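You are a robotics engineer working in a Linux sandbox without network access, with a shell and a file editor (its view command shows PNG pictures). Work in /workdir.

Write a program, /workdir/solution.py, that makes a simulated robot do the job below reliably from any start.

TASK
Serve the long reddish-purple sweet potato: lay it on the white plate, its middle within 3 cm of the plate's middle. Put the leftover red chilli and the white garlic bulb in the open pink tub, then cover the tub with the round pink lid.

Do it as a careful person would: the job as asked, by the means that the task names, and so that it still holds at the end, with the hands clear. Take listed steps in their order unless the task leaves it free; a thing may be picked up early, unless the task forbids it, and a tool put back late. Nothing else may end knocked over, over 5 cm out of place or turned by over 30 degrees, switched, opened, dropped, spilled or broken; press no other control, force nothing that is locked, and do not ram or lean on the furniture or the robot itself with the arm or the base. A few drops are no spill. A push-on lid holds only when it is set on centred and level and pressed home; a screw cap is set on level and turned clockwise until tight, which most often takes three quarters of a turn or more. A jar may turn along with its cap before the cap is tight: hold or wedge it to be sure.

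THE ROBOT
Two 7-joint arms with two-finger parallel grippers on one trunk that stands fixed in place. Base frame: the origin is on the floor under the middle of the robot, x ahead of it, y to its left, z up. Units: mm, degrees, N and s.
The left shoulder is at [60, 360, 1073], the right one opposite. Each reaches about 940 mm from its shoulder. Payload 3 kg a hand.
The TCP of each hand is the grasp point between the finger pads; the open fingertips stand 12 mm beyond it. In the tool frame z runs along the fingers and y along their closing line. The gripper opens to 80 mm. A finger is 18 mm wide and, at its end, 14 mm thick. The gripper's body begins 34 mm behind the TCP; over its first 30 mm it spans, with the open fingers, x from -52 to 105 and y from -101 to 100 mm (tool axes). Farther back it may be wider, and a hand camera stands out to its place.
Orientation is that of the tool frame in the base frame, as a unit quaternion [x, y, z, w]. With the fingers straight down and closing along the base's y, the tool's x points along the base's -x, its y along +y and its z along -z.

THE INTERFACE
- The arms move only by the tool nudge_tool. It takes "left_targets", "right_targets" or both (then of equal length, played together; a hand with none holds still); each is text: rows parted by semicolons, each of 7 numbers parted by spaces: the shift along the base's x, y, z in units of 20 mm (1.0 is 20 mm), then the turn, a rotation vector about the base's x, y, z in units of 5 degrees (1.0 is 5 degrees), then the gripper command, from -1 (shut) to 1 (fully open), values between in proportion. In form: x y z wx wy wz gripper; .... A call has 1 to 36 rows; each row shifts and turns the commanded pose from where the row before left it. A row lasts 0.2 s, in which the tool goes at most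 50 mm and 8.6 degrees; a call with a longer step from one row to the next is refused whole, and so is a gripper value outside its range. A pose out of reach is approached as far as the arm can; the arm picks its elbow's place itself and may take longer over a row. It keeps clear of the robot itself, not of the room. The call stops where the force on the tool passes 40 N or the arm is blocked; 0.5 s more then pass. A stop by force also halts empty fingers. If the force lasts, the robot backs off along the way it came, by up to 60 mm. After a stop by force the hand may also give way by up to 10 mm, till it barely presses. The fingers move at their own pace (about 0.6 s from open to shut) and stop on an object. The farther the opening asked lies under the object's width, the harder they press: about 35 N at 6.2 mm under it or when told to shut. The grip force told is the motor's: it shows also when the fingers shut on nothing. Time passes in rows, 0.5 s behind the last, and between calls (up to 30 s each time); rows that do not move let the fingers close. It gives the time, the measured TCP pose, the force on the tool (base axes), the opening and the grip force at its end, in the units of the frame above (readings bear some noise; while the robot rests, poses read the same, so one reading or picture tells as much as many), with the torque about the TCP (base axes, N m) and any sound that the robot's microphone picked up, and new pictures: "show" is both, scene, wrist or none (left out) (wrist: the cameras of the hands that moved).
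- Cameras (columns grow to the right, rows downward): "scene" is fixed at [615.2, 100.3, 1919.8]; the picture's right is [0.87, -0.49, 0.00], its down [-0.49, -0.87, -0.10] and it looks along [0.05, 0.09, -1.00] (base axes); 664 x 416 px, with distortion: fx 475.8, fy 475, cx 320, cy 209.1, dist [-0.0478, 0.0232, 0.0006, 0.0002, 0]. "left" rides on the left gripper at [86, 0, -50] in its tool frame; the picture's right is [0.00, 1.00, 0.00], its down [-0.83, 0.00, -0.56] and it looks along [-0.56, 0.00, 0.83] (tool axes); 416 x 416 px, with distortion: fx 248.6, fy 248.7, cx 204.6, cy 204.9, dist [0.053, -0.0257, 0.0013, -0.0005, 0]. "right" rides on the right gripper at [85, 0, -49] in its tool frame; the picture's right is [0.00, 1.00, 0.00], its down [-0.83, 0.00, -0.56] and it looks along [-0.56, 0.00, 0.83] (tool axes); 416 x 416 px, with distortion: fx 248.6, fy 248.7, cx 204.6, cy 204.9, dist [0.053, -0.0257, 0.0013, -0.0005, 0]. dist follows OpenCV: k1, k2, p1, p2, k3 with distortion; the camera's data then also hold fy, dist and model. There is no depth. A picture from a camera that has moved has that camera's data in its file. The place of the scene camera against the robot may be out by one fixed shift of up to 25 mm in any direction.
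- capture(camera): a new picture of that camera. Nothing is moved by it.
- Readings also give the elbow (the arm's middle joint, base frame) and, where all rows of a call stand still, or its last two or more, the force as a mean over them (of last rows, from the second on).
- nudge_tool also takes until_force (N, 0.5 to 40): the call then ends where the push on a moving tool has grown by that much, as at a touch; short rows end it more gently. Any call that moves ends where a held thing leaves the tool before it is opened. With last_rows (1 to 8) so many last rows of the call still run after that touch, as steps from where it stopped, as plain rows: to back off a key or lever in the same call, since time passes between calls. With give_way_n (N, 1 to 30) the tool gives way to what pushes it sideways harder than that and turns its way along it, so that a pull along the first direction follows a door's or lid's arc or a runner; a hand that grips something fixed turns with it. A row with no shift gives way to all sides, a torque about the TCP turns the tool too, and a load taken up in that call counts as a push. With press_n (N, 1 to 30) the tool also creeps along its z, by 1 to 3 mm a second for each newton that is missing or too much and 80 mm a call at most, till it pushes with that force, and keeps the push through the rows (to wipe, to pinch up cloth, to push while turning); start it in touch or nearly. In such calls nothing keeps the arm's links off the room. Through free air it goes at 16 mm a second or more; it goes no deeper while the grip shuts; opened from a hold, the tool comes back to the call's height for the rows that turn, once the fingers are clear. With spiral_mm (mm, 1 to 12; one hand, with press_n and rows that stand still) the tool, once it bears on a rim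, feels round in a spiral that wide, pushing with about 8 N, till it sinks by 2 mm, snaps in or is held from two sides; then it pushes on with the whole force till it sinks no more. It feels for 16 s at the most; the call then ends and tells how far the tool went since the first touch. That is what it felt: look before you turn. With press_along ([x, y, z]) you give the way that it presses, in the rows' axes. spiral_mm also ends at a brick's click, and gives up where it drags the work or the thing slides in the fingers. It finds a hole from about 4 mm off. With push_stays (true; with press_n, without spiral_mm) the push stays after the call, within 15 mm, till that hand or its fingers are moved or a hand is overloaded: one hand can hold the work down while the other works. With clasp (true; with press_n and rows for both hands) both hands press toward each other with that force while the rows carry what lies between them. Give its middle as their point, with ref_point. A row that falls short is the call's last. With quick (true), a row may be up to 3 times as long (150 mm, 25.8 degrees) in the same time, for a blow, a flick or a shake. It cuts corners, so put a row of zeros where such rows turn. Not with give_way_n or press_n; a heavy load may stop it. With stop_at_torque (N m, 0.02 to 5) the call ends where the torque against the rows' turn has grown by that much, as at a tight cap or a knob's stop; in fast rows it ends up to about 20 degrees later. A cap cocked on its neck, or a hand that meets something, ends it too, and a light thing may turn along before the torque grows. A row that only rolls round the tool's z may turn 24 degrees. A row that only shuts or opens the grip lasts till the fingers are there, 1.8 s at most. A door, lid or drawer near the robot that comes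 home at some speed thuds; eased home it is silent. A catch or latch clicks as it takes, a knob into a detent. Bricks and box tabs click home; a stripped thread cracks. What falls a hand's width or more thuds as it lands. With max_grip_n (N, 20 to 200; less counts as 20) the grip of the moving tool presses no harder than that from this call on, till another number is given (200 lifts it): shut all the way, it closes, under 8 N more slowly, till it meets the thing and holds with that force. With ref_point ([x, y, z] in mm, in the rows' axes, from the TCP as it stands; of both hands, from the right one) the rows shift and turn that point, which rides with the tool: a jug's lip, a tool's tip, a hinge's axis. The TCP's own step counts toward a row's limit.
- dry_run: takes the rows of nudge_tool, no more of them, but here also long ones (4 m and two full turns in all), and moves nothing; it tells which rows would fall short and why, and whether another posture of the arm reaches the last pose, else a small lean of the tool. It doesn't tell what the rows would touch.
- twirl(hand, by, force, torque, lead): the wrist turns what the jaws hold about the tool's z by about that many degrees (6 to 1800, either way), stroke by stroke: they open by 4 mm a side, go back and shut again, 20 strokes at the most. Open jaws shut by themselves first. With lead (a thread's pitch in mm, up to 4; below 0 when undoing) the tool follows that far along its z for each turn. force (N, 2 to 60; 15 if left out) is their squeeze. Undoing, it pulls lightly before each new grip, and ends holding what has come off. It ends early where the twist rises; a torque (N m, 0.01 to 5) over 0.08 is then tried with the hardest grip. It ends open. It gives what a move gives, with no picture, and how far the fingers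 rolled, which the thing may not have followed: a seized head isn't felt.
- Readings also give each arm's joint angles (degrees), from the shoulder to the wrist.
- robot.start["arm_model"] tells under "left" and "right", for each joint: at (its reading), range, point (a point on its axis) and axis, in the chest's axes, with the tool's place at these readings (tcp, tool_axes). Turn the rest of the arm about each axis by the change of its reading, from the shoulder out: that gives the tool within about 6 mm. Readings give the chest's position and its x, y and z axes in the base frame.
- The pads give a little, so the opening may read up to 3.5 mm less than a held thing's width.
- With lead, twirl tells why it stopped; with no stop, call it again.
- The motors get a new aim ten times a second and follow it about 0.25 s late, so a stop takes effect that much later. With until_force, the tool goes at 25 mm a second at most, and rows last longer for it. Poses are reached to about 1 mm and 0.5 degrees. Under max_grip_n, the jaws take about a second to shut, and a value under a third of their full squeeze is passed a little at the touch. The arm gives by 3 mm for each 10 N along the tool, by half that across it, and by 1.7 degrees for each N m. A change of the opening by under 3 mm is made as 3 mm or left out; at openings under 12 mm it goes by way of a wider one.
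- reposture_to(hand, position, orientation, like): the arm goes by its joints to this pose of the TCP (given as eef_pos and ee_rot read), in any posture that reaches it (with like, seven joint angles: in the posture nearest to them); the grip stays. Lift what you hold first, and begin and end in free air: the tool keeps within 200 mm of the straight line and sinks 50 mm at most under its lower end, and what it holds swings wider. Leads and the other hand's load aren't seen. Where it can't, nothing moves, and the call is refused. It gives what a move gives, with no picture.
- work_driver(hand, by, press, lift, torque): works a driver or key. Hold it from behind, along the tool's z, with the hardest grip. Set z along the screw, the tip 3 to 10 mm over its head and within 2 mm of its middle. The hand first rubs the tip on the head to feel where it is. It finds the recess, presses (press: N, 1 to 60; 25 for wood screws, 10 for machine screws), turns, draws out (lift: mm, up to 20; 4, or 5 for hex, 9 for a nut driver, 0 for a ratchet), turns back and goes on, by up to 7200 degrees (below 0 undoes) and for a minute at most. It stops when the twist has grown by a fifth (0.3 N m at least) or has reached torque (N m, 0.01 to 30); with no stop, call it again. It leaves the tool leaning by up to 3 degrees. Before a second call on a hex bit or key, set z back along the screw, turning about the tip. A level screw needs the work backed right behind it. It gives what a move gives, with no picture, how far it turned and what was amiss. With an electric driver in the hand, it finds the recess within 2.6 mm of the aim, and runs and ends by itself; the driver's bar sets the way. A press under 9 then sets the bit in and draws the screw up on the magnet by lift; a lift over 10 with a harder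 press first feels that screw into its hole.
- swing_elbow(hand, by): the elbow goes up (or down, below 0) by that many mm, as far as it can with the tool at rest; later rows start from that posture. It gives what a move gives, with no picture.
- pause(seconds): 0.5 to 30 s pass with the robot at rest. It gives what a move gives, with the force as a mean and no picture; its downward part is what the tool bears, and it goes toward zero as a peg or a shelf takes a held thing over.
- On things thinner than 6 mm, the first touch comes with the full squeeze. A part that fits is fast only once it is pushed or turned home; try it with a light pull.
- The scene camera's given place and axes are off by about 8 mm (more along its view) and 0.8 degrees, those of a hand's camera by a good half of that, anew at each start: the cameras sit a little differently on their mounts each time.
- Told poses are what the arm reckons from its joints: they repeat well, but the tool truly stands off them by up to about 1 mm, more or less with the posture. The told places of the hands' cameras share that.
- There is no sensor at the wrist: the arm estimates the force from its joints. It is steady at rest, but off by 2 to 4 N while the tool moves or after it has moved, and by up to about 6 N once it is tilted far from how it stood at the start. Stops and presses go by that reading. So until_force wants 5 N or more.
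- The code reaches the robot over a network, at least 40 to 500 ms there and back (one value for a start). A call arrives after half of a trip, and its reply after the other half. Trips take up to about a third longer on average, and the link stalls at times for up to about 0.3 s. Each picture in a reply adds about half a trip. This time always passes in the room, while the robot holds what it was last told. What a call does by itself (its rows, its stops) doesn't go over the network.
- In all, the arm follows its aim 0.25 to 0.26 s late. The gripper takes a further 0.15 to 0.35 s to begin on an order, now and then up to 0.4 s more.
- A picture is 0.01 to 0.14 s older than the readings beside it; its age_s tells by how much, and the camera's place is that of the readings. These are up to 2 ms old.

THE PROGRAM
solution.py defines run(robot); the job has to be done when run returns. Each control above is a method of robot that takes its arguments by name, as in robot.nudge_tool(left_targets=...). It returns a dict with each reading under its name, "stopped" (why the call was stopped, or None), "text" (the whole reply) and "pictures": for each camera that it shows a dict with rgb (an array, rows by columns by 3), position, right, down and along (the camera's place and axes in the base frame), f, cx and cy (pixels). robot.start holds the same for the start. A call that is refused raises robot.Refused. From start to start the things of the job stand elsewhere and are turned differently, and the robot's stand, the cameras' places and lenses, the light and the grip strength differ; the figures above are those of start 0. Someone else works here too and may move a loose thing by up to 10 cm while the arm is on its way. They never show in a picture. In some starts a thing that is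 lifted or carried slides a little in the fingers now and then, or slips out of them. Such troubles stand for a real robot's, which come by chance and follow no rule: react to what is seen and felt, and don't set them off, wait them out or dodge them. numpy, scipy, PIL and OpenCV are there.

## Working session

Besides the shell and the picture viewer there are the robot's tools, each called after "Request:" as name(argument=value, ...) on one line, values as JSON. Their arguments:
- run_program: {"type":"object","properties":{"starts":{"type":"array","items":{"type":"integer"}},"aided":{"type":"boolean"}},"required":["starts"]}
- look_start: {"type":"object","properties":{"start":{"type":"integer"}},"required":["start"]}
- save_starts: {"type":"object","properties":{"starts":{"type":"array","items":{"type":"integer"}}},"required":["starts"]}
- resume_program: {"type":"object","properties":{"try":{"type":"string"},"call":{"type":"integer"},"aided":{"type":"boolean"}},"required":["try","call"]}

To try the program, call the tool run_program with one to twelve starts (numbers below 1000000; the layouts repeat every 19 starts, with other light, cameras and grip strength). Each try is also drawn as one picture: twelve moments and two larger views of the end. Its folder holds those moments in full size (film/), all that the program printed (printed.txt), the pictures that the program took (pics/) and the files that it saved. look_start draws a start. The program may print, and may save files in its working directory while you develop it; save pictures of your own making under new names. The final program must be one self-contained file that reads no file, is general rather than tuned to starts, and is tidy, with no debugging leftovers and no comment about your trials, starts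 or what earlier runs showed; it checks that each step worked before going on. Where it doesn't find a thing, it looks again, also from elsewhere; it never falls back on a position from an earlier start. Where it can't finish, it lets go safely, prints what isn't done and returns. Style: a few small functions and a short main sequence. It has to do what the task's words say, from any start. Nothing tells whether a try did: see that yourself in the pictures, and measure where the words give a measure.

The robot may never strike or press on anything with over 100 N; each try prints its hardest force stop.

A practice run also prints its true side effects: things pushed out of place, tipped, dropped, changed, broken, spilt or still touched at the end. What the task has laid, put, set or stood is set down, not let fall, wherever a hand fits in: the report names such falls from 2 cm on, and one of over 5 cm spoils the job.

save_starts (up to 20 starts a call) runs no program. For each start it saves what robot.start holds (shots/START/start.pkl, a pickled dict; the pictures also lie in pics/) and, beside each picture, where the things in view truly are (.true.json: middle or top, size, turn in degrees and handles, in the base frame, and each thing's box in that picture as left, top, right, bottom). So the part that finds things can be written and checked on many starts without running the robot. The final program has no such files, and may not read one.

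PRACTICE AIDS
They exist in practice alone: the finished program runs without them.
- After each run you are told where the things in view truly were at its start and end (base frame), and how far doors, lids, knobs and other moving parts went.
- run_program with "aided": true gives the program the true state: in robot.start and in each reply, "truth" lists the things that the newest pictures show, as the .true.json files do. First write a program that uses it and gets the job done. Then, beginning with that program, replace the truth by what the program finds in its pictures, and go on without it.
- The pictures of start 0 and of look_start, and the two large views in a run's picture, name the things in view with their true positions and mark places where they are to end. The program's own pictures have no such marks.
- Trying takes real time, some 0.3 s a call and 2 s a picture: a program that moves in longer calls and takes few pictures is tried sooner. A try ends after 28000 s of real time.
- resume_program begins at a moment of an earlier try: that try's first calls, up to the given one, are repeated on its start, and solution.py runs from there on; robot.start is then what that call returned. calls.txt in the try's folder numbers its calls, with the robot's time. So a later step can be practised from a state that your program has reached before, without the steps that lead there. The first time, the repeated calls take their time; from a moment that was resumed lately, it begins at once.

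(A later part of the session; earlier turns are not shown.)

```bash
cd /workdir && cat mk.sh && cat ed.py && cat src/a_head.py src/z_log.py && grep -n "ROUTE" src/*.py
```

```text
#!/bin/bash
cd /workdir/src
case $1 in
 aided) cat a_head.py z_log.py b_aided.py c_plan.py d_act.py > ../solution.py;;
 dev) cat a_head.py z_log.py b_see.py c_plan.py d_act.py > ../solution.py;;
 exp) cat a_head.py z_log.py b_aided.py c_plan.py d_act.py ../$2 > ../solution.py;;
 final) cat a_head.py b_see.py c_plan.py d_act.py | grep -v '#DBG' > ../solution.py;;
esac
cd ..; python3 -c "import solution" && wc -l solution.py
def sub(f,a,b):
    s=open(f).read(); assert s.count(a)==1,(f,a,s.count(a)); open(f,'w').write(s.replace(a,b))
A,B,C,D='src/a_head.py','src/b_see.py','src/c_plan.py','src/d_act.py'
"""Serve the sweet potato on the plate, put the chilli and the garlic in the tub, and cover it.

The left arm does the work. Lengths are in mm and angles in degrees. Places are given in the
counter's frame: its origin is the top's front corner by the wall, x runs into the counter,
y along its front edge and z up. A pose is [x, y, z, lean x, lean y, spin]: the TCP, how far the
fingers lean from straight down toward x and y, and how far the hand is turned about them.
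"""
from collections import namedtuple

import cv2
import numpy as np
from numpy.linalg import norm
from scipy.optimize import differential_evolution, least_squares
from scipy.spatial.transform import Rotation

DOWN = Rotation.from_quat([0, 1, 0, 0])
UP = np.array([0, 0, 1, 0, 0, 0])
REACH = 714                                    # shoulder to wrist, arm nearly straight
CAMERA, CAMERA_AXIS = np.array([86, 0, -50]), np.array([-0.56, 0, 0.83])

COUNTER_HEIGHT, COUNTER_DEPTH, SINK_EDGE = 860, 600, 545
FURNITURE = np.array([                         # boxes to keep out of: low corner, high corner
    [[-45, -400, -99], [900, 0, 900]],         # side wall (a fridge, with its handles)
    [[212, 0, 0], [900, 40, 110]],             # leaning chopping board, foot
    [[212, 0, 0], [900, 31, 470]],             # leaning chopping board, upper part
    [[330, 0, 405], [900, 1200, 900]],         # rack
    [[170, 0, 680], [900, 1200, 900]]], np.float32)     # wall cupboard
SIEVE = (386, 479, 310, 84, 24)                # hangs from the rack: middle, radius, half thickness

# Each thing as upright solids in a row: (place along the thing, foot radius, top radius, height).
SOLIDS = {
    "potato": [(-35, 21, 21, 42), (0, 23, 23, 42), (35, 21, 21, 42)],
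    "chilli": [(along, 10, 10, 15) for along in (-44, -22, 0, 22, 44)],
    "garlic": [(0, 25, 25, 46)],
    "plate": [(0, 100, 100, 21)],
    "tub": [(0, 84, 108, 126)],
    "lid": [(0, 120, 120, 14), (0, 80, 80, 25), (0, 12, 12, 44)],
    "mug": [(0, 41, 41, 100), (52, 12, 12, 90), (68, 12, 12, 90)],
}
TUB_INSIDE = (78, 102.5, 126)
TUB_FLOOR, PLATE_FLOOR, LID_SEAT = 4, 4, 126
SUPPORTS = [("tub", 80, TUB_FLOOR), ("plate", 95, PLATE_FLOOR), ("lid", 115, 20)]
DEBUG = False #DBG

# How to take hold: the TCP's height, the opening before and while holding, the squeeze, the
# wanted shift and pitch toward the camera's side, and the leeway in shift, pitch, roll, yaw.
Grip = namedtuple("Grip", "height opening holding force shift pitch leeway")
GRIPS = {
    "potato": Grip(20, 72, (30, 56), 20, 0, 0, (10, 15, 10, 8)),
    "chilli": Grip(0, 40, (5, 23), 20, 23, 17, (2, 7, 3, 8)),
    "garlic": Grip(21, 72, (34, 57), 30, 0, 0, (0.5, 15, 8, 999)),
    "lid": Grip(41, 48, (7, 27), 40, 0, 0, (1, 15, 3, 999)),
}

APPROACH, RELEASE, TUB_RISE = 70, 8, 135
EASY_REACH, HOOK = 845, (-68, 0, 112)
BESIDE_SIEVE = np.array([SIEVE[0] + 12, SIEVE[1] - 100, 0])
STEPS = [("potato", "plate"), ("chilli", "tub"), ("garlic", "tub"), ("lid", "tub")]
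TOLERANCE = {"potato": 18, "chilli": 80, "garlic": 80, "lid": 10}
VIEWS = [((200, 340, 0), 400, -10), ((200, 300, 0), 400, -100),
         ((310, 200, 0), 420, -165), ((190, 340, 0), 420, -180)]
PARKED = np.array([260, -260, 1250])           # of the right hand, in the base frame
FOODS = ["potato", "chilli", "garlic"]
Thing = namedtuple("Thing", "place yaw")       # middle of its foot; direction of its long axis
Load = namedtuple("Load", "name thing grasp opening balls")


class Trouble(Exception):
    """A step did not go as it should."""


# ---------------------------------------------------------------- geometry

def turn(yaw):
    return Rotation.from_rotvec(np.multiply.outer(yaw, [0, 0, 1]), degrees=True)


def unit(vectors):
    return vectors / norm(vectors, axis=-1, keepdims=True)


def bearing(vector):
    return np.degrees(np.arctan2(vector[..., 1], vector[..., 0]))


def rotation(pose):
    """The tool's orientation in a pose, or in each of many."""
    lean = pose[..., [4, 3, 3]] * [1, -1, 0]
    return Rotation.from_rotvec(lean, degrees=True) * turn(pose[..., 5]) * DOWN


def slant(poses):
    """How far the hand's camera looks away from straight down."""
    return np.degrees(np.arccos(-rotation(poses).apply(unit(CAMERA_AXIS))[:, 2]))


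def pose_of(place, tool, spin_near):
    """The pose of a tool's place and orientation, with the spin that is nearest to spin_near."""
    along = tool.apply([0, 0, 1])
    lean = along[:2] * np.degrees(np.arccos(min(-along[2], 1))) / max(norm(along[:2]), 1e-9)
    spin = (rotation(np.r_[place, lean, 0]).inv() * tool).as_rotvec(degrees=True)[2]
    return np.r_[place, lean, spin_near + (180 - spin - spin_near) % 360 - 180]


def block(sections, step):
    """Points on a block through rectangular sections (x0, x1, y0, y1, z), as balls of no size."""
    points = []
    for near, far in zip(sections, sections[1:]):
        size = np.abs([far[1] - far[0], far[3] - far[2], far[4] - near[4]])
        grid = np.stack(np.meshgrid(*[np.linspace(0, 1, int(s / step) + 2) for s in size]), -1)
        u, v, w = grid[(grid[..., :2] % 1 == 0).any(-1)].T
        x0, x1, y0, y1, z = np.outer(near, 1 - w) + np.outer(far, w)
        points.append(np.c_[x0 + u * (x1 - x0), y0 + v * (y1 - y0), z, 0 * z])
    return np.unique(np.vstack(points), axis=0)


def hand_balls(opening, step):
    """The hand as balls (x, y, z, radius) in the tool frame."""
    finger = block([(-9, 9, 0, 14, 12), (-10, 10, 0, 26, -34)], step) + [0, opening / 2, 0, 0]
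    body = block([(-16, 16, -93, 93, -34), (-16, 16, -100, 100, -42), (-21, 21, -100, 100, -98)], step)
    bracket = block([(-52, -29, -16, 16, -46), (-52, -29, -16, 16, -80)], step)
    camera = [[89, 0, -63, 22], [62, 0, -77, 8], [45, 0, -85, 8]]
    flange = [[0, -93, -106, 11], [0, 50, -135, 40]] + [[0, 0, z, 45] for z in (-125, -165, -205, -250)]
    return np.vstack([finger, finger * [1, -1, 1, 1], body, bracket, camera, flange])


def thing_balls(name, thing):
    """A thing as balls (x, y, z, radius) in the counter's frame."""
    balls = []
    for along, radius, _, height in SOLIDS[name]:
        spokes = np.arange(0, 360, 12) if radius > height else np.zeros(1)
        ring = turn(spokes).apply([radius - height / 2 if radius > height else 0, 0, height / 2])
        ring += thing.place + turn(thing.yaw).apply([along, 0, 0])
        balls.append(np.c_[ring, np.full(len(ring), height / 2)])
    return np.vstack(balls)


def placed(balls, poses):
    """The centres of balls that ride with the tool, for each pose: [axis, pose, ball]."""
    axes = rotation(poses).as_matrix().transpose(1, 0, 2).astype(np.float32)
    return axes @ balls[:, :3].T.astype(np.float32) + poses.T[:3, :, None].astype(np.float32)


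def solid_gaps(points, place, foot, top, height):
    """How far points lie outside an upright solid's side, and how far above its top."""
    x, y, z = points - np.float32(place)[:, None, None]
    side = np.sqrt(x * x + y * y) - foot - (top - foot) / height * z.clip(0, height)
    return side, z - height


def distance(excess):
    """The signed distance from a body, given how far a point lies beyond each of its faces."""
    excess = np.asarray(excess)
    return np.sqrt((excess.clip(0) ** 2).sum(0)) + np.minimum(excess.max(0), 0)


def cheapest(cost, bounds, rounds=40):
    """The values within the bounds for which cost, given many rows of values, is least."""
    found = differential_evolution(lambda values: cost(values.T), bounds, maxiter=rounds, popsize=10,
                                   tol=0, seed=0, recombination=0.9, polish=False, vectorized=True, updating="deferred")
    return found.x, found.fun

import pickle
np.set_printoptions(precision=1,suppress=True,linewidth=200)
LOG=[];RECORD=[]
def log(what,h,want):
    r=h.reply
    LOG.append(f"{r['time']:.1f} {what} {h.pose} err {h.pose-want} F {r['left_contact_force']} q {np.round(r['left_joint angles'])} op {h.opening} {r['stopped'] or ''}")
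def finish(job):
    h=job.hand
    open('log.txt','w').write('\n'.join(LOG));pickle.dump(dict(pics=RECORD,heading=h.heading.as_rotvec(degrees=True)[2],corner=h.corner,errors=job.eye.errors,things={k:tuple(v) for k,v in job.things.items()}),open('record2.pkl','wb'))
def note_picture(eye,camera,shot):
    RECORD.append((camera,shot['position'],eye.hand.opening,eye.hand.pose));LOG.append(f' PIC {len(RECORD)-1} {camera}')
def note_sighting(job,name,thing,lenience):
    old=job.things.get(name)
    if thing or lenience: LOG.append(f"   {name} {thing.place if thing else None} {thing.yaw if thing else 0:.0f} moved {norm((thing.place-old.place)[:2]) if thing and old else 0:.1f}")
def note_release(job,pose):
    h=job.hand;L=job.load;z=placed(L.balls,h.pose[None])[2,0]-L.balls[:,3]
    LOG.append(' REL');print('REL',L.name,'z %.0f short %.1f low %.0f mean %.0f'%(h.pose[2],h.pose[2]-pose[2],z.min()-4,z.mean()-4))
src/d_act.py:115:        LOG.append(f' ROUTE {way.round().tolist()}') #DBG
```

```bash
cd /workdir && cat src/b_see.py
```

```text
# ---------------------------------------------------------------- seeing

# A thing's outline is that of an ellipsoid (a ring if flat): its half axes, the height of its
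# middle, the range of its redness, a mix of tones that falls by about one across its edge, and
# the share of that edge that has to be found.
Outline = namedtuple("Outline", "half height redness mix needed")
OUTLINES = {
    "plate": Outline((99.5, 99.5, 0.1), 19, (-0.07, 0.09), (-4, 0, 4), 0.7),
    "tub": Outline((107.5, 107.5, 0.1), 126, (0.2, 0.8), (14, 0, 0), 0.6),
    "lid": Outline((120.5, 120.5, 0.1), 3, (0.08, 0.21), (14, 0, 2), 0.65),
    "mug": Outline((41, 41, 0.1), 100, (-0.07, 0.09), (-6, 0, 6), 0.8),
    "potato": Outline((54, 23, 20), 20, (0.33, 0.7), (5, 0, 0), 0.75),
    "chilli": Outline((43, 8, 7), 7, (0.55, 2), (4, 0, 0), 0.68),
    "garlic": Outline((24.5, 24.5, 20), 18, (-0.04, 0.27), (-3, -12, 5), 0.77),
}
KNOB = Outline((11.5, 11.5, 5), 39, None, (14, 0, 0), None)
FIXED_EDGES = [                                # start, size, and weights for the rise in lightness
    ((6, 0), (0, 270), (-20, 0)), ((6, 270), (0, 270), (-20, 0)),           # front lip
    ((486, 621), (0, 150), (25, 0)), ((495, 621), (0, 150), (-25, 0)),      # rim behind the sink
    ((129, 540), (270, 0), (0, 70)), ((129, 549), (270, 0), (0, -70)),      # rim beside the sink
    ((216, 36), (84, 0), (0, -25)),                                         # foot of the board
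    ((21, -18), (180, 0), (0, -70))]                                        # foot of the wall
LENIENCE = 0.15
Sighting = namedtuple("Sighting", "found shown thing")      # shares of the edge: found, and in view
MOUNT_PLAY = np.array([[15, 15, 20, 0.8, 0.8, 0.8], [4, 4, 7, 0.4, 0.4, 0.4]])      # scene, hand


def tones(rgb):
    """A picture as redness, blueness and lightness: log(red / green), log(blue / green), log(green)."""
    red, green, blue = cv2.split(np.log(cv2.GaussianBlur(rgb.astype(np.float32), (0, 0), 0.8) + 4))
    return cv2.merge([red - green, blue - green, green])


def steel_tone(shot):
    """The commonest grey of a picture of the counter; it shows the camera's colour cast."""
    pixels = tones(shot["rgb"])[::4, ::4].reshape(-1, 3)
    grey = np.median(pixels, axis=0)
    for _ in range(6):
        grey = np.median(pixels[norm((pixels - grey)[:, :2], axis=1) < 0.05], axis=0)
    return grey


def grid(low, high, step, z=0):
    """A table of points in a level rectangle."""
    return np.stack(np.meshgrid(np.arange(low[0], high[0], step), np.arange(low[1], high[1], step), z, indexing="ij"), -1)[:, :, 0]


class Picture:
    """A picture's tones against those of steel, to be read at points in space."""

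    def __init__(self, shot, grey):
        self.lens = np.array([[shot["f"], 0, shot["cx"]], [0, shot["fy"], shot["cy"]], [0, 0, 1]])
        maps = cv2.initUndistortRectifyMap(self.lens, np.array(shot["dist"]), None, self.lens,
                                           shot["rgb"].shape[1::-1], cv2.CV_32F)
        self.tones = cv2.remap(tones(shot["rgb"]) - grey, *maps, cv2.INTER_LINEAR, borderValue=[np.nan] * 3)
        self.place, self.axes = np.array(shot["position"]), np.array([shot["right"], shot["down"], shot["along"]])

    def reframe(self, heading, origin):
        self.place, self.axes = heading.inv().apply(self.place - origin), heading.inv().apply(self.axes)

    def correct(self, error):
        """Allow for a camera that is shifted and turned on its mount by this much, in its own axes."""
        self.place = self.place + error[:3] @ self.axes
        self.axes = Rotation.from_rotvec(error[3:] @ self.axes, degrees=True).apply(self.axes)

    def corrected(self, points, error):
        """Where points that were seen at their height would be, were the camera corrected."""
        rays = points - self.place
        shift = error[:3] @ self.axes + np.cross(np.radians(error[3:]) @ self.axes, rays)
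        return points + shift - rays * shift[..., 2:] / rays[..., 2:]

    def middle(self):
        """The point of the counter's top that the camera looks at."""
        return self.place - self.axes[2] * self.place[2] / self.axes[2, 2]

    def pixels(self, points):
        spots = np.float32((points - self.place) @ (self.lens @ self.axes).T)
        return spots[..., :2] / spots[..., 2:].clip(1)

    def at(self, points):
        """The tones at a table of points; not a number where a point is out of view."""
        return cv2.remap(self.tones, self.pixels(points), None, cv2.INTER_LINEAR, borderValue=[np.nan] * 3)

    def silhouette(self, outline, places, yaw, count):
        """Points round the outline of a thing at each of the places, and their outward normals."""
        axes, middles = turn(yaw).as_matrix(), places + [0, 0, outline.height]
        view = unit((self.place - middles) @ axes / outline.half)
        first = unit([1, 0, 0] - view * view[:, :1])
        angles = np.arange(count)[:, None] * 2 * np.pi / count
        ring = np.cos(angles) * first[:, None] + np.sin(angles) * np.cross(view, first)[:, None]
        return middles[:, None] + ring * outline.half @ axes.T, unit(ring / outline.half) @ axes.T

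    def guesses(self, outline, near, span, floor):
        """The few places on the counter within span of near at which an outline has most contrast."""
        length, width, _ = outline.half
        step = max(3.7, width / 16)
        places = grid([0.7 * width] * 2, [COUNTER_DEPTH, SINK_EDGE], step, floor).reshape(-1, 3)
        inside = turn(np.arange(0, 360, 45)).apply([0.6 * width, 0, outline.height])
        redness = self.at(places[:, None] + inside)[..., 0]
        alike = ((redness > outline.redness[0]) & (redness < outline.redness[1])).sum(1) >= 4
        places = places[alike & (norm(places[:, :2] - near[:2], axis=1) < span)]
        if not len(places):
            return
        yaws, scores = np.arange(0, 180, 10) if length > width else [0], []
        for yaw in yaws:
            points, normals = self.silhouette(outline, places, yaw, 24)
            contrast = (self.at(points - step * normals) - self.at(points + step * normals)) @ outline.mix
            scores.append(np.nansum(contrast.clip(-0.3, 1), axis=1) / 24)
        scores = np.array(scores)
        for _ in range(3):
            yaw, best = np.unravel_index(scores.argmax(), scores.shape)
            if scores[yaw, best] > 0.25:
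                yield Thing(places[best], yaws[yaw])
            scores[:, norm(places - places[best], axis=1) < 15] = 0

    def fit(self, outline, thing):
        """Draw an outline onto the edges near it, letting it swell or shrink a little."""
        swell = 0
        for span in (9, 6, 4, 4):
            (points,), (normals,) = self.silhouette(outline, thing.place[None], thing.yaw, 90)
            pixel = norm(points - self.place, axis=1).mean() / self.lens[0, 0]
            offsets = swell + np.linspace(-span, span, 41)
            inner, outer = [self.at(points[:, None] + normals[:, None] * (offsets + side)[:, None]) @ outline.mix
                            for side in (-1.5 * pixel, 1.5 * pixel)]
            shown, contrast = np.isfinite(inner + outer).all(1), np.nan_to_num(inner - outer)
            edges, strong = offsets[contrast.argmax(1)], shown & (contrast.max(1) > 0.4)
            lever = np.cross(points - thing.place, normals)[:, 2] * np.pi / 180
            effects = np.c_[normals[:, :2], lever, np.ones(90)][strong]
            change = least_squares(lambda c: np.r_[effects @ c - edges[strong], c / 20, [c[3]] * 6],
                                   [0, 0, 0, swell], loss="cauchy").x
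            thing, swell = Thing(thing.place + [*change[:2], 0], thing.yaw + change[2]), change[3].clip(-4, 4)
        return Sighting((np.abs(effects @ change - edges[strong]) < 2.5).sum() / 90, shown.mean(), thing)

    def with_handle(self, mug):
        """The mug, turned toward the light ridge of its handle; None if that does not show."""
        yaws = np.arange(0, 360, 3)
        spokes = np.stack([turn(yaws).apply([radius, 0, 80]) for radius in (56, 62, 68)], axis=1)
        light = self.at(mug.place + spokes)[..., 2]
        ridge = (light - np.maximum(np.roll(light, 4, 0), np.roll(light, -4, 0))).clip(0, 0.6).sum(1)
        return Thing(mug.place, yaws[ridge.argmax()]) if ridge.max() > 0.7 else None

    def balanced(self, chilli):
        """The chilli, placed at the middle of its red area: its outline tapers at one end."""
        offsets = grid([-72, -16], [73, 17], 1) @ turn(chilli.yaw).as_matrix().T
        _, areas = cv2.connectedComponents(np.uint8(self.at(chilli.place + offsets + [0, 0, 7])[..., 0] > 0.42))
        return Thing(chilli.place + offsets[areas == areas[72, 16]].mean(0), chilli.yaw)

    def search(self, name, last=None, lenience=0):
        """A thing as this picture shows it, near where it was last or anywhere; None if it does not."""
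        outline = OUTLINES[name]
        near, span = (last.place, 115) if last else (self.place, np.inf)
        sightings = [self.fit(outline, guess) for floor in ([0, LID_SEAT] if name == "lid" else [0])
                     for guess in self.guesses(outline, near, span, floor)]
        found, shown, thing = max(sightings, key=lambda sighting: sighting.found, default=(0, 0, None))
        if name == "lid" and found > 0.35 and shown < 0.7:
            found, shown, thing = self.fit(KNOB, thing)
        if found < outline.needed - lenience:
            return None
        return self.with_handle(thing) if name == "mug" else self.balanced(thing) if name == "chilli" else thing

    def agrees(self, name, thing):
        """Whether the part of a thing that is in view lies where it is thought to."""
        found, shown, fitted = self.fit(OUTLINES[name], thing)
        return found >= 0.45 * shown and norm(fitted.place - thing.place) < 7

    def tub_beside(self, lid):
        """The tub, if from above its mouth shows beside the lid that lies on it; else None."""
        spokes, radii = turn(np.arange(0, 360, 3)).apply([1, 0, 0]), np.arange(124, 220)
        red = self.at(lid.place + spokes[:, None] * radii[:, None] + [0, 0, 3])[..., 0] > 0.2
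        widths = red.cumprod(axis=1).sum(1)
        if lid.place[2] and norm((self.place - lid.place)[:2]) < 120 and (widths > 0).mean() > 0.08:
            shift = unit(widths @ spokes) * (radii[0] + widths.max() - OUTLINES["tub"].half[0])
            return Thing(lid.place * [1, 1, 0] + shift, 0)
        return None

    def supported(self, name, thing, things):
        """A small thing that was seen as if on the counter, raised onto what is under it."""
        for other, radius, height in SUPPORTS:
            if name in FOODS and other in things and norm((thing.place - things[other].place)[:2]) < radius:
                ray = self.place - thing.place - [0, 0, OUTLINES[name].height]
                return Thing(thing.place + ray * (things[other].place[2] + height) / ray[2], thing.yaw)
        return thing


def find_counter(picture, headings, play):
    """The counter's heading and front corner: where its fixed edges show, each within play mm."""
    middle, step = picture.middle(), 3

    def slopes(heading, span):
        points = middle + grid([-span] * 2, [span] * 2, step) @ turn(heading).as_matrix().T
        return points, np.nan_to_num(np.dstack(np.gradient(picture.at(points)[..., 2], step))).clip(-0.05, 0.05)

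    def straightness(heading):
        _, slope = slopes(heading, 500)
        return (slope[..., 0].sum(1) ** 2).sum() + (slope[..., 1].sum(0) ** 2).sum()

    heading = max(headings, key=straightness)
    points, slope = slopes(heading, 1100)
    score = 0
    for start, size, lighter in FIXED_EDGES:
        strength = cv2.blur(slope @ lighter, tuple(np.array(size[::-1]) // step + 1), anchor=(0, 0)).clip(-0.5, 1)
        strength = cv2.dilate(strength, np.ones((2 * play // step + 1,) * 2)) + strength / 10
        score = score + np.roll(strength, -np.array(start) // step, (0, 1))
    if score.max() < 4:
        raise Trouble("the counter is not to be seen")
    return turn(heading), points.reshape(-1, 3)[score.argmax()]


def mount_errors(pictures):
    """The errors of the scene camera (first picture) and the hand's that bring the pictures to agree."""
    seen = [(number, kind, thing.place + [0, 0, OUTLINES[name].height])
            for number, picture in enumerate(pictures) for kind, name in enumerate(OUTLINES)
            if name != "chilli" and (thing := picture.search(name))]

    def misfit(values):
        errors, places = values[:12].reshape(2, 6), values[12:].reshape(-1, 2)
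        gaps = [pictures[number].corrected(middle, errors[min(number, 1)])[:2] - places[kind]
                for number, kind, middle in seen]
        return np.r_[np.ravel(gaps), np.ravel(errors / MOUNT_PLAY)]

    rough = least_squares(misfit, np.zeros(12 + 2 * len(OUTLINES)), loss="soft_l1").x
    return least_squares(misfit, rough, loss="cauchy", f_scale=2).x[:12].reshape(2, 6)


class Eye:
    """Takes pictures in the counter's frame, with the cameras' known errors allowed for."""

    def __init__(self, hand):
        self.hand, self.greys = hand, {}
        self.errors = {"scene": np.zeros(6), "left": np.zeros(6)}

    def picture(self, camera="left"):
        hand = self.hand
        shot = hand.robot.capture(camera=camera)["pictures"][camera]
        note_picture(self, camera, shot) #DBG
        picture = Picture(shot, self.greys.setdefault(camera, steel_tone(shot)))
        picture.reframe(hand.heading, hand.corner)
        picture.correct(self.errors[camera])
        if camera == "left":
            gap = max(hand.opening / 2 - 4, 0)
            tips = hand.pose[:3] + rotation(hand.pose).apply([[13, -gap, 12], [13, gap, 12]])
            (left, top), (right, _) = picture.pixels(tips).astype(int)
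            picture.tones[top:, :left] = picture.tones[top:, right:] = np.nan
        return picture

    def calibrate(self, pictures):
        """Learn the cameras' errors from a scene picture and several of the hand's, and correct these."""
        self.errors["scene"], self.errors["left"] = mount_errors(pictures)
        for number, picture in enumerate(pictures):
            picture.correct(self.errors["left" if number else "scene"])
```

```bash
cd /workdir && cat src/c_plan.py
```

```text
# ---------------------------------------------------------------- planning

class Planner:
    """Chooses poses and routes that are in reach and clear of the furniture and the things."""

    TIGHT, FORBIDDEN = 50, 400                 # costs above which a pose is cramped, or impossible

    def __init__(self, shoulder):
        self.shoulder = shoulder
        self.things = {}

    def ahead(self, place):
        return bearing(place[..., :3] - self.shoulder)

    def wrist(self, poses):
        """The wrist with the elbow up: its joint, housing and forearm, its twist and its bend."""
        axes = rotation(poses).as_matrix()
        along, flange = axes[:, :, 2], poses[:, :3] - 207 * axes[:, :, 2]
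        elbow = self.shoulder + [0, 0, 200]
        for _ in range(3):
            side = unit(np.cross(elbow - flange, along))
            joint = flange + 88 * np.cross(along, side)
            stretch = norm(self.shoulder - joint, axis=1, keepdims=True)
            back = (self.shoulder - joint) / stretch
            rise = np.arccos(((stretch ** 2 + 47600) / (786 * stretch)).clip(-1, 1)) + 0.21
            forearm = np.cos(rise) * back + np.sin(rise) * unit([0, 0, 1] - back * back[:, 2:])
            elbow = joint + 384 * forearm
        twist = np.degrees(np.arctan2((axes[:, :, 0] * side).sum(1), -(axes[:, :, 1] * side).sum(1)))
        twist += 360 * np.round((poses[:, 5] - self.ahead(poses) - twist) / 360)
        bend = np.degrees(np.arcsin((forearm * np.cross(along, side)).sum(1)))
        parts = np.stack([joint, joint + 72 * side, joint + 50 * side + 110 * forearm]).T
        return parts.astype(np.float32), twist, bend

    def gaps(self, points, without):
        """The distance from each point to the nearest piece of furniture or thing."""
        x, y, z = points - np.float32(SIEVE[:3])[:, None, None]
        gaps = distance([np.sqrt(y * y + z * z) - SIEVE[3], np.abs(x) - SIEVE[4]])
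        for low, high in FURNITURE[..., None, None]:
            gaps = np.minimum(gaps, distance(np.maximum(low - points, points - high)))
        for name, thing in self.things.items():
            for along, *size in SOLIDS[name] * (name not in without):
                place = thing.place + turn(thing.yaw).apply([along, 0, 0])
                gaps = np.minimum(gaps, distance(solid_gaps(points, place, *size)))
        return gaps

    def strain(self, poses, balls, without=(), margin=20):
        """The cost of each pose: mild within margin of something, steep if it cannot be taken."""
        shape, poses = poses.shape[:-1], poses.reshape(-1, 6)
        wrist, twist, bend = self.wrist(poses)
        points = np.concatenate([placed(balls, poses), wrist], axis=2)
        radii = np.r_[balls[:, 3], 53, 53, 50].astype(np.float32)
        gap = (self.gaps(points, without) - radii).min(1)
        stretch = norm(wrist[:, :, 0].T - self.shoulder, axis=1)
        faults = np.array([1 - gap, -(points[2] - radii).min(1) - 1, stretch - REACH, 255 - stretch,
                           twist - 105, -198 - twist, 10 - bend])
        return (np.maximum(margin - gap, 0) ** 2 / 20 + 200 * faults.clip(0).sum(0)).reshape(shape)

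    def best_pose(self, poses_of, cost, ranges, purpose, rounds, limit=FORBIDDEN):
        found = [cheapest(lambda v: cost(poses_of(v), v), bounds, rounds) for bounds in ranges]
        if DEBUG: print([(f[0].round(),round(f[1],1)) for f in found]) #DBG
        values, least = min(found, key=lambda candidate: candidate[1])
        if least > limit:
            raise Trouble(f"no clear pose in reach to {purpose}")
        return poses_of(values[None])[0]

    def view(self, target, height, twist=-165):
        """A pose that shows the target from above, with the hand turned by about twist."""
        spin, hand = self.ahead(np.array(target)) + twist, hand_balls(80, 30)

        def poses_of(v):
            camera = CAMERA + np.outer(v[:, 0], CAMERA_AXIS + [0.1, 0, 0.07])
            return np.c_[target - rotation(np.c_[v[:, :3], v[:, 1:]]).apply(camera), v[:, 1:]]

        def cost(poses, v):
            return ((slant(poses) / 8) ** 2 + ((v[:, 0] - height) / 25) ** 2 + ((poses[:, 5] - spin) / 12) ** 2
                    + self.sideways(poses) + self.strain(poses, hand, margin=45))

        bounds = [(height - 90, height + 60), (-45, 45), (-45, 45), (spin - 50, spin + 50)]
        return self.best_pose(poses_of, cost, [bounds], "look", 20)

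    def sideways(self, poses):
        """The cost of leaning across the arm, which swings the wrist and the elbow about."""
        return (turn(-self.ahead(poses)).apply(poses[:, 3:] * [1, 1, 0])[:, 1] / 12) ** 2

    def grasp(self, name, limit=FORBIDDEN):
        """A pose that takes a thing by its middle, and leaves room to lift it."""
        thing, grip = self.things[name], GRIPS[name]
        axis, hand = turn(thing.yaw).apply([1, 0, 0]), hand_balls(grip.opening, 18)
        tips, body = hand[hand[:, 2] == 12], hand[hand[:, 2] < -30]
        below = [other for other, _, _ in SUPPORTS if thing.place[2] > 0 and other in self.things
                 and norm(self.things[other].place[:2] - thing.place[:2]) < 110]
        onward = np.array([[-45, 10, 125, 0, 0, 0]])
        if name == "lid":
            above_tub = self.things["tub"].place - thing.place + [0, 0, LID_SEAT + APPROACH]
            onward = np.vstack([onward, np.r_[above_tub, 0, 0, 0]])

        def poses_of(v):
            poses = np.c_[0 * v[:, :3], v[:, 1:]]
            camera_side = rotation(poses).apply([1, 0, 0])
            way = np.outer(np.sign(camera_side @ axis), axis)
            poses[:, 2] = np.maximum(grip.height, 0.5 - placed(tips, poses)[2].min(1))
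            poses[:, :3] += thing.place + way * v[:, :1]
            return poses

        def cost(poses, v):
            axes = np.degrees(np.arcsin(rotation(poses).as_matrix().clip(-1, 1)))
            skew = np.degrees(np.arcsin((rotation(poses).apply([0, 1, 0]) @ axis).clip(-1, 1)))
            off = np.c_[v[:, 0] - grip.shift, axes[:, 2, 0] + grip.pitch, axes[:, 2, 1], skew] / grip.leeway
            approach = np.linspace(poses, poses + APPROACH * UP, 3)
            twist = poses[:, 5] - self.ahead(poses)
            return ((off ** 2).sum(1) + ((twist + 130) / 70) ** 2 + (slant(poses) / 50) ** 4
                    + self.sideways(poses) / 4 + self.strain(poses, body, margin=12)
                    + self.strain(approach, hand, [name] + below).max(0)
                    + self.strain(poses + onward[:, None], body, margin=20).sum(0))

        ahead, shifts = self.ahead(thing.place), (-2 * grip.leeway[0], grip.shift + grip.leeway[0])
        ranges = [[shifts, (-45, 50), (-45, 45), (ahead + twist, ahead + twist + 90)] for twist in (-200, -110, -20)]
        return self.best_pose(poses_of, cost, ranges, f"take the {name}", 35, limit)

    def is_handy(self, name):
        try:
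            return self.grasp(name, self.TIGHT) is not None
        except Trouble:
            return False

    def set_down(self, load, target, without):
        """A pose that stands the held thing on the target as it stood before, turned as suits."""
        balls = np.vstack([hand_balls(load.opening + 20, 18), load.balls])

        def poses_of(v):
            lean = turn(v[:, 0]).apply(load.grasp[3:] * [1, 1, 0])[:, :2]
            return np.c_[target + turn(v[:, 0]).apply(load.grasp[:3] - load.thing.place), lean, load.grasp[5] + v]

        def cost(poses, v):
            way = np.linspace(poses, poses + APPROACH * UP, 3)
            return (v[:, 0] / 60) ** 2 + self.sideways(poses) / 4 + self.strain(way, balls, without).max(0)

        return self.best_pose(poses_of, cost, [[(-180, 180)]], f"set the {load.name} down", 25)

    def into_tub(self, load):
        """The pose that brings the held thing lowest in the tub: one end of the hand dips in."""
        tub, hand = self.things["tub"], hand_balls(load.opening + RELEASE, 7)
        balls = np.vstack([hand[hand[:, 2] > -140], load.balls, load.balls + [0, 0, 20, 0]])
        outline = hand_balls(load.opening + RELEASE, 30)

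        def cost(poses, v):
            side, above = solid_gaps(placed(balls, v), [0, 0, 0], *TUB_INSIDE)
            room = (distance([-side, above]) - balls[:, 3]).min(1)
            heights = placed(load.balls, v)[2] - load.balls[:, 3] - TUB_FLOOR
            return (heights.mean(1) + 20 * np.maximum(-room, 0) + np.maximum(-heights.min(1), 0)
                    + self.strain(np.stack([poses, poses + TUB_RISE * UP]), outline, ["tub", "chilli"], 15).max(0))

        ahead = self.ahead(tub.place)
        ways = [[(-30, 60), (-60, 60), (40, 100), (5, 50), (-40, 35), (ahead + twist, ahead + twist + 90)]
                for twist in (-220, -170, 30)]
        return self.best_pose(lambda v: v + np.r_[tub.place, 0, 0, 0], cost, ways, "reach into the tub", 130)

    def stroke(self, name, spot, shift):
        """A pose that sets the shut fingers on a spot of a thing, with room to draw it by shift."""
        hand, ahead = hand_balls(0, 18), self.ahead(spot)

        def cost(poses, v):
            way = np.stack([poses + APPROACH * UP, poses, poses + shift / 2, poses + shift])
            return (((v - [0, 0, ahead - 160]) / 20) ** 2).sum(1) + self.strain(way, hand, [name]).max(0)

        ranges = [[(-20, 50), (-40, 40), (ahead + twist, ahead + twist + 110)] for twist in (-200, -10)]
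        return self.best_pose(lambda v: np.c_[np.tile(spot, (len(v), 1)), v], cost, ranges, f"draw the {name}", 30)

    def hazard(self, poses):
        """The cost of carrying a thing high, or above a place from which it could not be fetched."""
        x, y, z = np.moveaxis(poses, -1, 0)[:3]
        beyond = np.maximum(50 - x, 0) + np.maximum(y - SINK_EDGE + 50, 0)
        if "mug" in self.things:
            beyond = beyond + np.maximum(75 - norm(poses[..., :2] - self.things["mug"].place[:2], axis=-1), 0)
        return beyond / 3 + z / 20

    def lift(self, load):
        """A pose that lifts the held thing a little, and draws it out from under what overhangs it."""
        balls = np.vstack([hand_balls(load.opening, 18), load.balls])

        def poses_of(v):
            return load.grasp + 20 * UP + np.pad(v, [(0, 0), (0, 4)])

        def cost(poses, v):
            return (v ** 2).sum(1) / 300 + self.strain(poses, balls) + self.hazard(poses)

        return self.best_pose(poses_of, cost, [[(-45, 45)] * 2], "lift", 15, np.inf)

    def squeeze(self, ways, balls, samples, margin):
        """The poses along ways, their strain, and how far that exceeds what the ends make unavoidable."""
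        poses = np.linspace(ways[:, :-1], ways[:, 1:], samples, axis=2)
        strain = self.strain(poses, balls, margin=margin)
        along = strain.reshape(len(ways), -1)
        leaving, arriving = np.minimum.accumulate(along, 1), np.minimum.accumulate(along[:, ::-1], 1)
        return poses, strain, (along - np.maximum(leaving, arriving[:, ::-1])).max(1)

    def route(self, start, goal, opening, load=None):
        """Poses that lead from start to goal: straight if that is clear, else by two corners."""
        balls = np.vstack([hand_balls(opening, 30)] + ([load.balls] if load else []))
        if not load and self.squeeze(np.array([[start, goal]]), balls, 40, 30)[2] < 0.1:
            return [goal]

        def corners(v):
            ways = np.tile([start, start, goal, goal], (len(v), 1, 1))
            ways[:, 1:3, :3] += v[:, :6].reshape(-1, 2, 3)
            ways[:, 1:3, 3:] = start[3:] + v[:, 6:8, None] * (goal - start)[3:]
            ways[:, 1, 3:5] += v[:, 8:]
            return ways

        def cost(v):
            poses, strain, excess = self.squeeze(corners(v), balls, samples, 35)
            lengths = norm(np.diff(corners(v), axis=1) * [1, 1, 1, 2, 2, 2], axis=2)
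            if load:
                strain += self.hazard(poses) + np.maximum(min(start[2], goal[2]) - poses[..., 2], 0)
            return ((strain.mean(2) + 10) * lengths).sum(1) / 300 + excess

        bounds = [(-120, 60), (-90, 90), (-30, 160)] * 2 + [(0, 1)] * 2 + [(-15, 15)] * 2
        for rounds, samples in (25, 12), (70, 26):
            values, _ = cheapest(cost, bounds, rounds)
            ways = corners(values[None])
            excess = self.squeeze(ways, balls, 40, 20)[2]
            if excess < 4:
                break
        if DEBUG: print(ways[0].round(),excess,rounds) #DBG
        if excess > self.FORBIDDEN:
            raise Trouble("no clear way for the hand")
        return ways[0, 1:]
```

```bash
cd /workdir && cat src/d_act.py
```

```text
# ---------------------------------------------------------------- moving

def as_rows(places, tools, gripper):
    """The rows of nudge_tool that lead through the places and orientations of the base frame."""
    turns = (tools[1:] * tools[:-1].inv()).as_rotvec(degrees=True)
    steps = np.c_[np.diff(places, axis=0) / 20, turns / 5, np.full(len(turns), gripper)]
    return [" ".join(f"{value:.4f}" for value in step) for step in steps]


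def park_right_arm(hand):
    """Draw the right hand gently off the side wall, out from the counter, and to its own side."""
    start = np.array(hand.reply["right_eef_pos"])
    x, y, z = hand.local(start)
    y += 20 if y > 0 else 0
    out = hand.corner + hand.heading.apply([[x - 30, y, z], [min(x - 30, -170), y, z]])
    corners = np.vstack([start, out, PARKED])
    places = np.vstack([*np.linspace(corners[:-1], corners[1:], 12, endpoint=False, axis=1), PARKED])
    rows = as_rows(places, Rotation.identity(len(places)), 1)
    if hand.robot.nudge_tool(right_targets="; ".join(rows), until_force=15)["stopped"]:
        print("The right hand touched something; it stays where it is.")


class Hand:
    """The left hand, moved in the counter's frame."""

    def __init__(self, robot):
        self.robot, self.reply, self.gripper = robot, robot.start, 1
        self.heading, self.corner = turn(0), np.zeros(3)
        self.reframe(turn(0), [0, 0, COUNTER_HEIGHT])

    def reframe(self, heading, origin):
        """Take for the counter's frame one that is given in the frame used so far."""
        self.heading, self.corner = self.heading * heading, self.corner + self.heading.apply(origin)
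        start = self.robot.start
        self.shoulder = self.local(np.add(start["chest position"], start["arm_model"]["left"]["point"][0]))
        self.read(self.reply)

    def local(self, place):
        return self.heading.inv().apply(place - self.corner)

    def read(self, reply):
        place = self.local(np.array(reply["left_eef_pos"]))
        tool = self.heading.inv() * Rotation.from_quat(reply["left_ee_rot"])
        self.pose = pose_of(place, tool, bearing(place - self.shoulder) + reply["left_joint angles"][6])
        self.opening, self.reply = reply["left_opening"], reply

    def path(self, poses, step):
        """The poses after each row, on straight lines through the given ones."""
        path = [self.pose]
        for pose in poses:
            change = pose - path[-1]
            count = int(max(norm(change[:3]) / step, norm(change[3:]) / 7)) + 1
            path.extend(np.linspace(path[-1], pose, count + 1)[1:])
        return path[1:]

    def move(self, poses, step=35, **options):
        """Go through the poses. Returns why the hand was stopped, or None."""
        path = np.array([self.pose] + self.path(poses, step))
        rows = as_rows(self.heading.apply(path[:, :3]), self.heading * rotation(path), self.gripper)
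        for first in range(0, len(rows), 36):
            reply = self.robot.nudge_tool(left_targets="; ".join(rows[first:first + 36]), **options)
            self.read(reply)
            if reply["stopped"]:
                break
        log("move", self, poses[-1]) #DBG
        return reply["stopped"]

    def go(self, poses, step=35):
        """Go through free air."""
        stopped = self.move(poses, step)
        if stopped or norm(self.pose - poses[-1]) > 12:
            raise Trouble(f"the hand did not get where it was to go ({stopped or 'out of reach'})")

    def sweep(self, poses, step):
        """Go a long way in stages, and bring the elbow back up after each: turns make it sink."""
        path = self.path(poses, step)
        stages = int(np.abs(np.diff([self.pose] + path, axis=0)[:, 3:]).sum() / 90) + 1
        for stage in np.array_split(path, stages):
            self.go(stage, 50)
            self.read(self.robot.swing_elbow(hand="left", by=300))
            log("swing", self, stage[-1]) #DBG

    def feel(self, pose):
        """Go slowly toward a pose until something is touched twice. Returns the way that is left."""
        for _ in range(4):
            before = self.pose
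            if not self.move([pose], step=5, until_force=6) or norm(self.pose - before) < 3:
                break
        return norm(self.pose[:3] - pose[:3])

    def rise(self, height, step=15):
        self.go([self.pose + height * UP], step)

    def set_opening(self, opening, **options):
        self.gripper = np.clip(opening / 40 - 1, -1, 1)
        rows = [f"0 0 0 0 0 0 {self.gripper:.4f}"] * 3
        self.read(self.robot.nudge_tool(left_targets="; ".join(rows), **options))
        log("grip", self, self.pose) #DBG


# ---------------------------------------------------------------- the job

class Job:
    """Looks at the counter, and takes and places things on it."""

    def __init__(self, robot):
        self.hand = Hand(robot)
        self.eye, self.plan = Eye(self.hand), Planner(self.hand.shoulder)
        self.things, self.load = self.plan.things, None

    def travel(self, goal):
        way = self.plan.route(self.hand.pose, goal, self.hand.opening, self.load)
        LOG.append(f' ROUTE {way.round().tolist()}') #DBG
        self.hand.sweep(way, 25 if self.load else 35)

    def picture_of(self, *view):
        self.travel(self.plan.view(*view))
        if not self.load and self.hand.opening < 60:
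            self.hand.set_opening(80)
        return self.eye.picture()

    def spot(self, picture, name, last=None, lenience=0):
        """Bring a thing's place up to date if the picture shows it, and tell whether it does."""
        thing = picture.search(name, last, lenience)
        note_sighting(self, name, thing, lenience) #DBG
        if thing:
            self.things[name] = picture.supported(name, thing, self.things)
        return thing is not None

    def align(self, pictures, headings, play):
        """Move the frame onto the counter, as the first of the pictures shows it."""
        frame = find_counter(pictures[0], headings, play)
        for part in [self.hand] + pictures:
            part.reframe(*frame)
        self.plan.shoulder = self.hand.shoulder

    def survey(self):
        """Find the counter and the things on it, and calibrate the cameras on them."""
        first = self.eye.picture("scene")
        self.align([first], bearing(first.middle()) + np.arange(-55, 35, 0.5), play=6)
        park_right_arm(self.hand)
        pictures = [self.eye.picture("scene")] + [self.picture_of(*view) for view in VIEWS]
        self.eye.calibrate(pictures)
        self.align(pictures, np.arange(-3, 3, 0.2), play=0)
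        for picture in pictures:
            for name in OUTLINES:
                self.spot(picture, name)
        for name in OUTLINES:
            if name not in self.things and name != "mug":
                self.find(name)

    def find(self, name):
        """Look for a thing from above where it was last seen, then from elsewhere; returns the picture."""
        last = self.things.get(name)
        for view in ([(last.place, 340)] if last else []) + VIEWS[::-1] + [None]:
            picture = self.picture_of(*view) if view else self.eye.picture("scene")
            for other in OUTLINES:
                if other != name and other in self.things and not self.load:
                    self.spot(picture, other, self.things[other])
            if last and self.spot(picture, name, last, LENIENCE) or self.spot(picture, name):
                return picture
        raise Trouble(f"the {name} is not to be seen")

    def confirm(self, name):
        """Look at a thing from close by; False if it cannot be made out there."""
        if self.load and self.load.name == "lid":
            return True                        # the lid fills the picture
        picture = self.eye.picture()
        return self.spot(picture, name, self.things[name]) or picture.agrees(name, self.things[name])

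    def is_at(self, name, goal):
        """Look whether a thing lies at its goal."""
        picture = self.find(name)
        if name == "lid":
            self.things["tub"] = picture.tub_beside(self.things["lid"]) or self.things["tub"]
        return norm((self.things[name].place - self.things[goal].place)[:2]) < TOLERANCE[name]

    def approach(self, name, choose, height, opening=None):
        """Go to this height above the chosen pose and look again; choose anew while the thing moves."""
        for attempt in range(5):
            pose, before = choose(), self.things[name].place
            if opening is not None:
                self.hand.set_opening(opening)
            self.travel(pose + height * UP)
            if not self.confirm(name) and attempt % 2 == 0:
                print("unconfirmed", name) #DBG
                self.find(name)
            elif norm(shift := self.things[name].place - before) < 8:
                pose[:3] += shift
                self.hand.go([pose + height * UP])
                return pose
        raise Trouble(f"the {name} does not stay in its place")

    def holds(self, name):
        least, most = GRIPS[name].holding
        return least < self.hand.opening < most

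    def check_hold(self, name):
        if not self.holds(name):
            raise Trouble(f"the {name} is not in the hand")

    def pick(self, name):
        def choose():
            if name == "lid":
                self.draw_lid_nearer()
            return self.plan.grasp(name)

        grip = GRIPS[name]
        grasp = self.approach(name, choose, APPROACH, grip.opening)
        if self.hand.feel(grasp) > 5:
            raise Trouble(f"something is in the way of the fingers at the {name}")
        self.hand.set_opening(0, max_grip_n=grip.force)
        self.check_hold(name)
        thing, grasp = self.things.pop(name), self.hand.pose
        balls = thing_balls(name, thing)
        balls[:, :3] = rotation(grasp).inv().apply(balls[:, :3] - grasp[:3])
        self.load = Load(name, thing, grasp, self.hand.opening, balls)
        self.hand.go([self.plan.lift(self.load)], step=8)
        self.check_hold(name)

    def unload(self, place):
        """Note that the thing that was held is now at about this place."""
        load, self.load = self.load, None
        self.things[load.name] = Thing(place, load.thing.yaw + self.hand.pose[5] - load.grasp[5])

    def set_on(self, goal, height):
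        """Set the held thing on the middle of another."""
        def choose():
            return self.plan.set_down(self.load, self.things[goal].place + [0, 0, height], [goal])

        pose = self.approach(goal, choose, 45)
        self.check_hold(self.load.name)
        self.hand.feel(pose - 12 * UP)
        self.hand.rise(2)
        self.hand.set_opening(self.hand.opening + 22)
        self.unload(self.things[goal].place + [0, 0, height])
        self.hand.rise(APPROACH)

    def set_into_tub(self):
        """Let the held thing go as low in the tub as the hand gets; leave with narrow fingers."""
        pose = self.approach("tub", lambda: self.plan.into_tub(self.load), TUB_RISE)
        self.check_hold(self.load.name)
        if self.hand.feel(pose - 2 * UP) > 8:
            self.hand.go([pose + TUB_RISE * UP], step=10)
            raise Trouble("the hand does not get down into the tub")
        self.check_hold(self.load.name)
        note_release(self, pose) #DBG
        held = self.hand.opening
        for widen in (RELEASE, 2 * RELEASE, 3 * RELEASE):
            self.hand.set_opening(held + widen)
            self.hand.set_opening(held - 8)
            if self.hand.opening < held - 5:
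                break
            self.hand.rise(3)
        self.unload(self.things["tub"].place + [0, 0, TUB_FLOOR])
        self.hand.go([pose + TUB_RISE * UP], step=10)

    def reach_to(self, name, spot, shift):
        """Bring the shut fingers above a spot of a thing, ready to draw it by shift."""
        def choose():
            return self.plan.stroke(name, self.things[name].place + spot, shift)

        return self.approach(name, choose, APPROACH, opening=0)

    def draw_tub_nearer(self):
        """The hand gets deep into the tub only within easy reach: hook its wall and slide it a little."""
        self.find("tub")
        excess = norm((self.things["tub"].place - self.hand.shoulder)[:2]) - EASY_REACH
        if excess > 10:
            shift = np.r_[-15 - min(excess, 28), 0, 0, 0, 0, 0]
            pose = self.reach_to("tub", HOOK, shift)
            if self.hand.feel(pose) < 5:
                self.hand.move([pose + shift], step=5, until_force=10)
                self.hand.go([pose + shift * 0.7])
            self.hand.rise(APPROACH)
            self.find("tub")

    def draw_lid_nearer(self):
        """While the knob is hard to get at, slide the lid out from under the sieve by the fingertips."""
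        for _ in range(4):
            way = BESIDE_SIEVE - self.things["lid"].place
            if norm(way) < 25 or way[2] or self.plan.is_handy("lid"):
                return
            shift = np.r_[unit(way) * min(norm(way), 35), 0, 0, 0]
            self.hand.feel(self.reach_to("lid", 97 * unit(way) + [0, 0, 29], shift) - 12 * UP)
            self.hand.move([self.hand.pose + shift], step=5, press_n=10, press_along=[0, 0, -1])
            self.hand.rise(APPROACH)
            self.find("lid")

    def back_off(self):
        """After a mishap: keep what is still held, else open the hand, and draw back."""
        if self.load and not self.holds(self.load.name):
            self.unload(self.hand.pose[:3] * [1, 1, 0])
        elif not self.load:
            self.hand.set_opening(self.hand.opening + 10)
        if self.hand.pose[2] < 110:
            self.hand.move([self.hand.pose + 60 * UP], step=10)

    def let_go(self):
        """Lower what is still held until it is borne, open the hand and draw it back."""
        if self.load:
            self.hand.feel(self.hand.pose - (self.hand.pose[2] - 10) * UP)
            self.hand.set_opening(self.hand.opening + 22)
            self.hand.move([self.hand.pose + 60 * UP], step=10)

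    def put(self, name, goal):
        """Bring a thing to its goal, and see that it is there; try again after a mishap."""
        for _ in range(6):
            try:
                if not self.load:
                    self.pick(name)
                if goal == "plate":
                    self.set_on(goal, PLATE_FLOOR)
                elif name == "lid":
                    self.set_on(goal, LID_SEAT)
                else:
                    self.set_into_tub()
            except Trouble as trouble:
                print(f"Trying again: {trouble}.")
                self.back_off()
                if self.load and name != "lid":
                    self.find(goal)
            if not self.load and self.is_at(name, goal):
                return
        raise Trouble(f"the {name} would not go to the {goal}")


def run(robot):
    job, steps = Job(robot), list(STEPS)
    try:
        job.survey()
        while steps:
            if steps[0][0] == "chilli":
                job.draw_tub_nearer()
            job.put(*steps[0])
            steps.pop(0)
        steps.append(STEPS[0])
        if not job.is_at(*steps[0]):
            job.put(*steps[0])
    except Trouble as trouble:
        print(f"Stopped because {trouble}. Not done:", ", ".join(f"{name} to {goal}" for name, goal in steps))
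        job.let_go()
    finally: finish(job) #DBG
```

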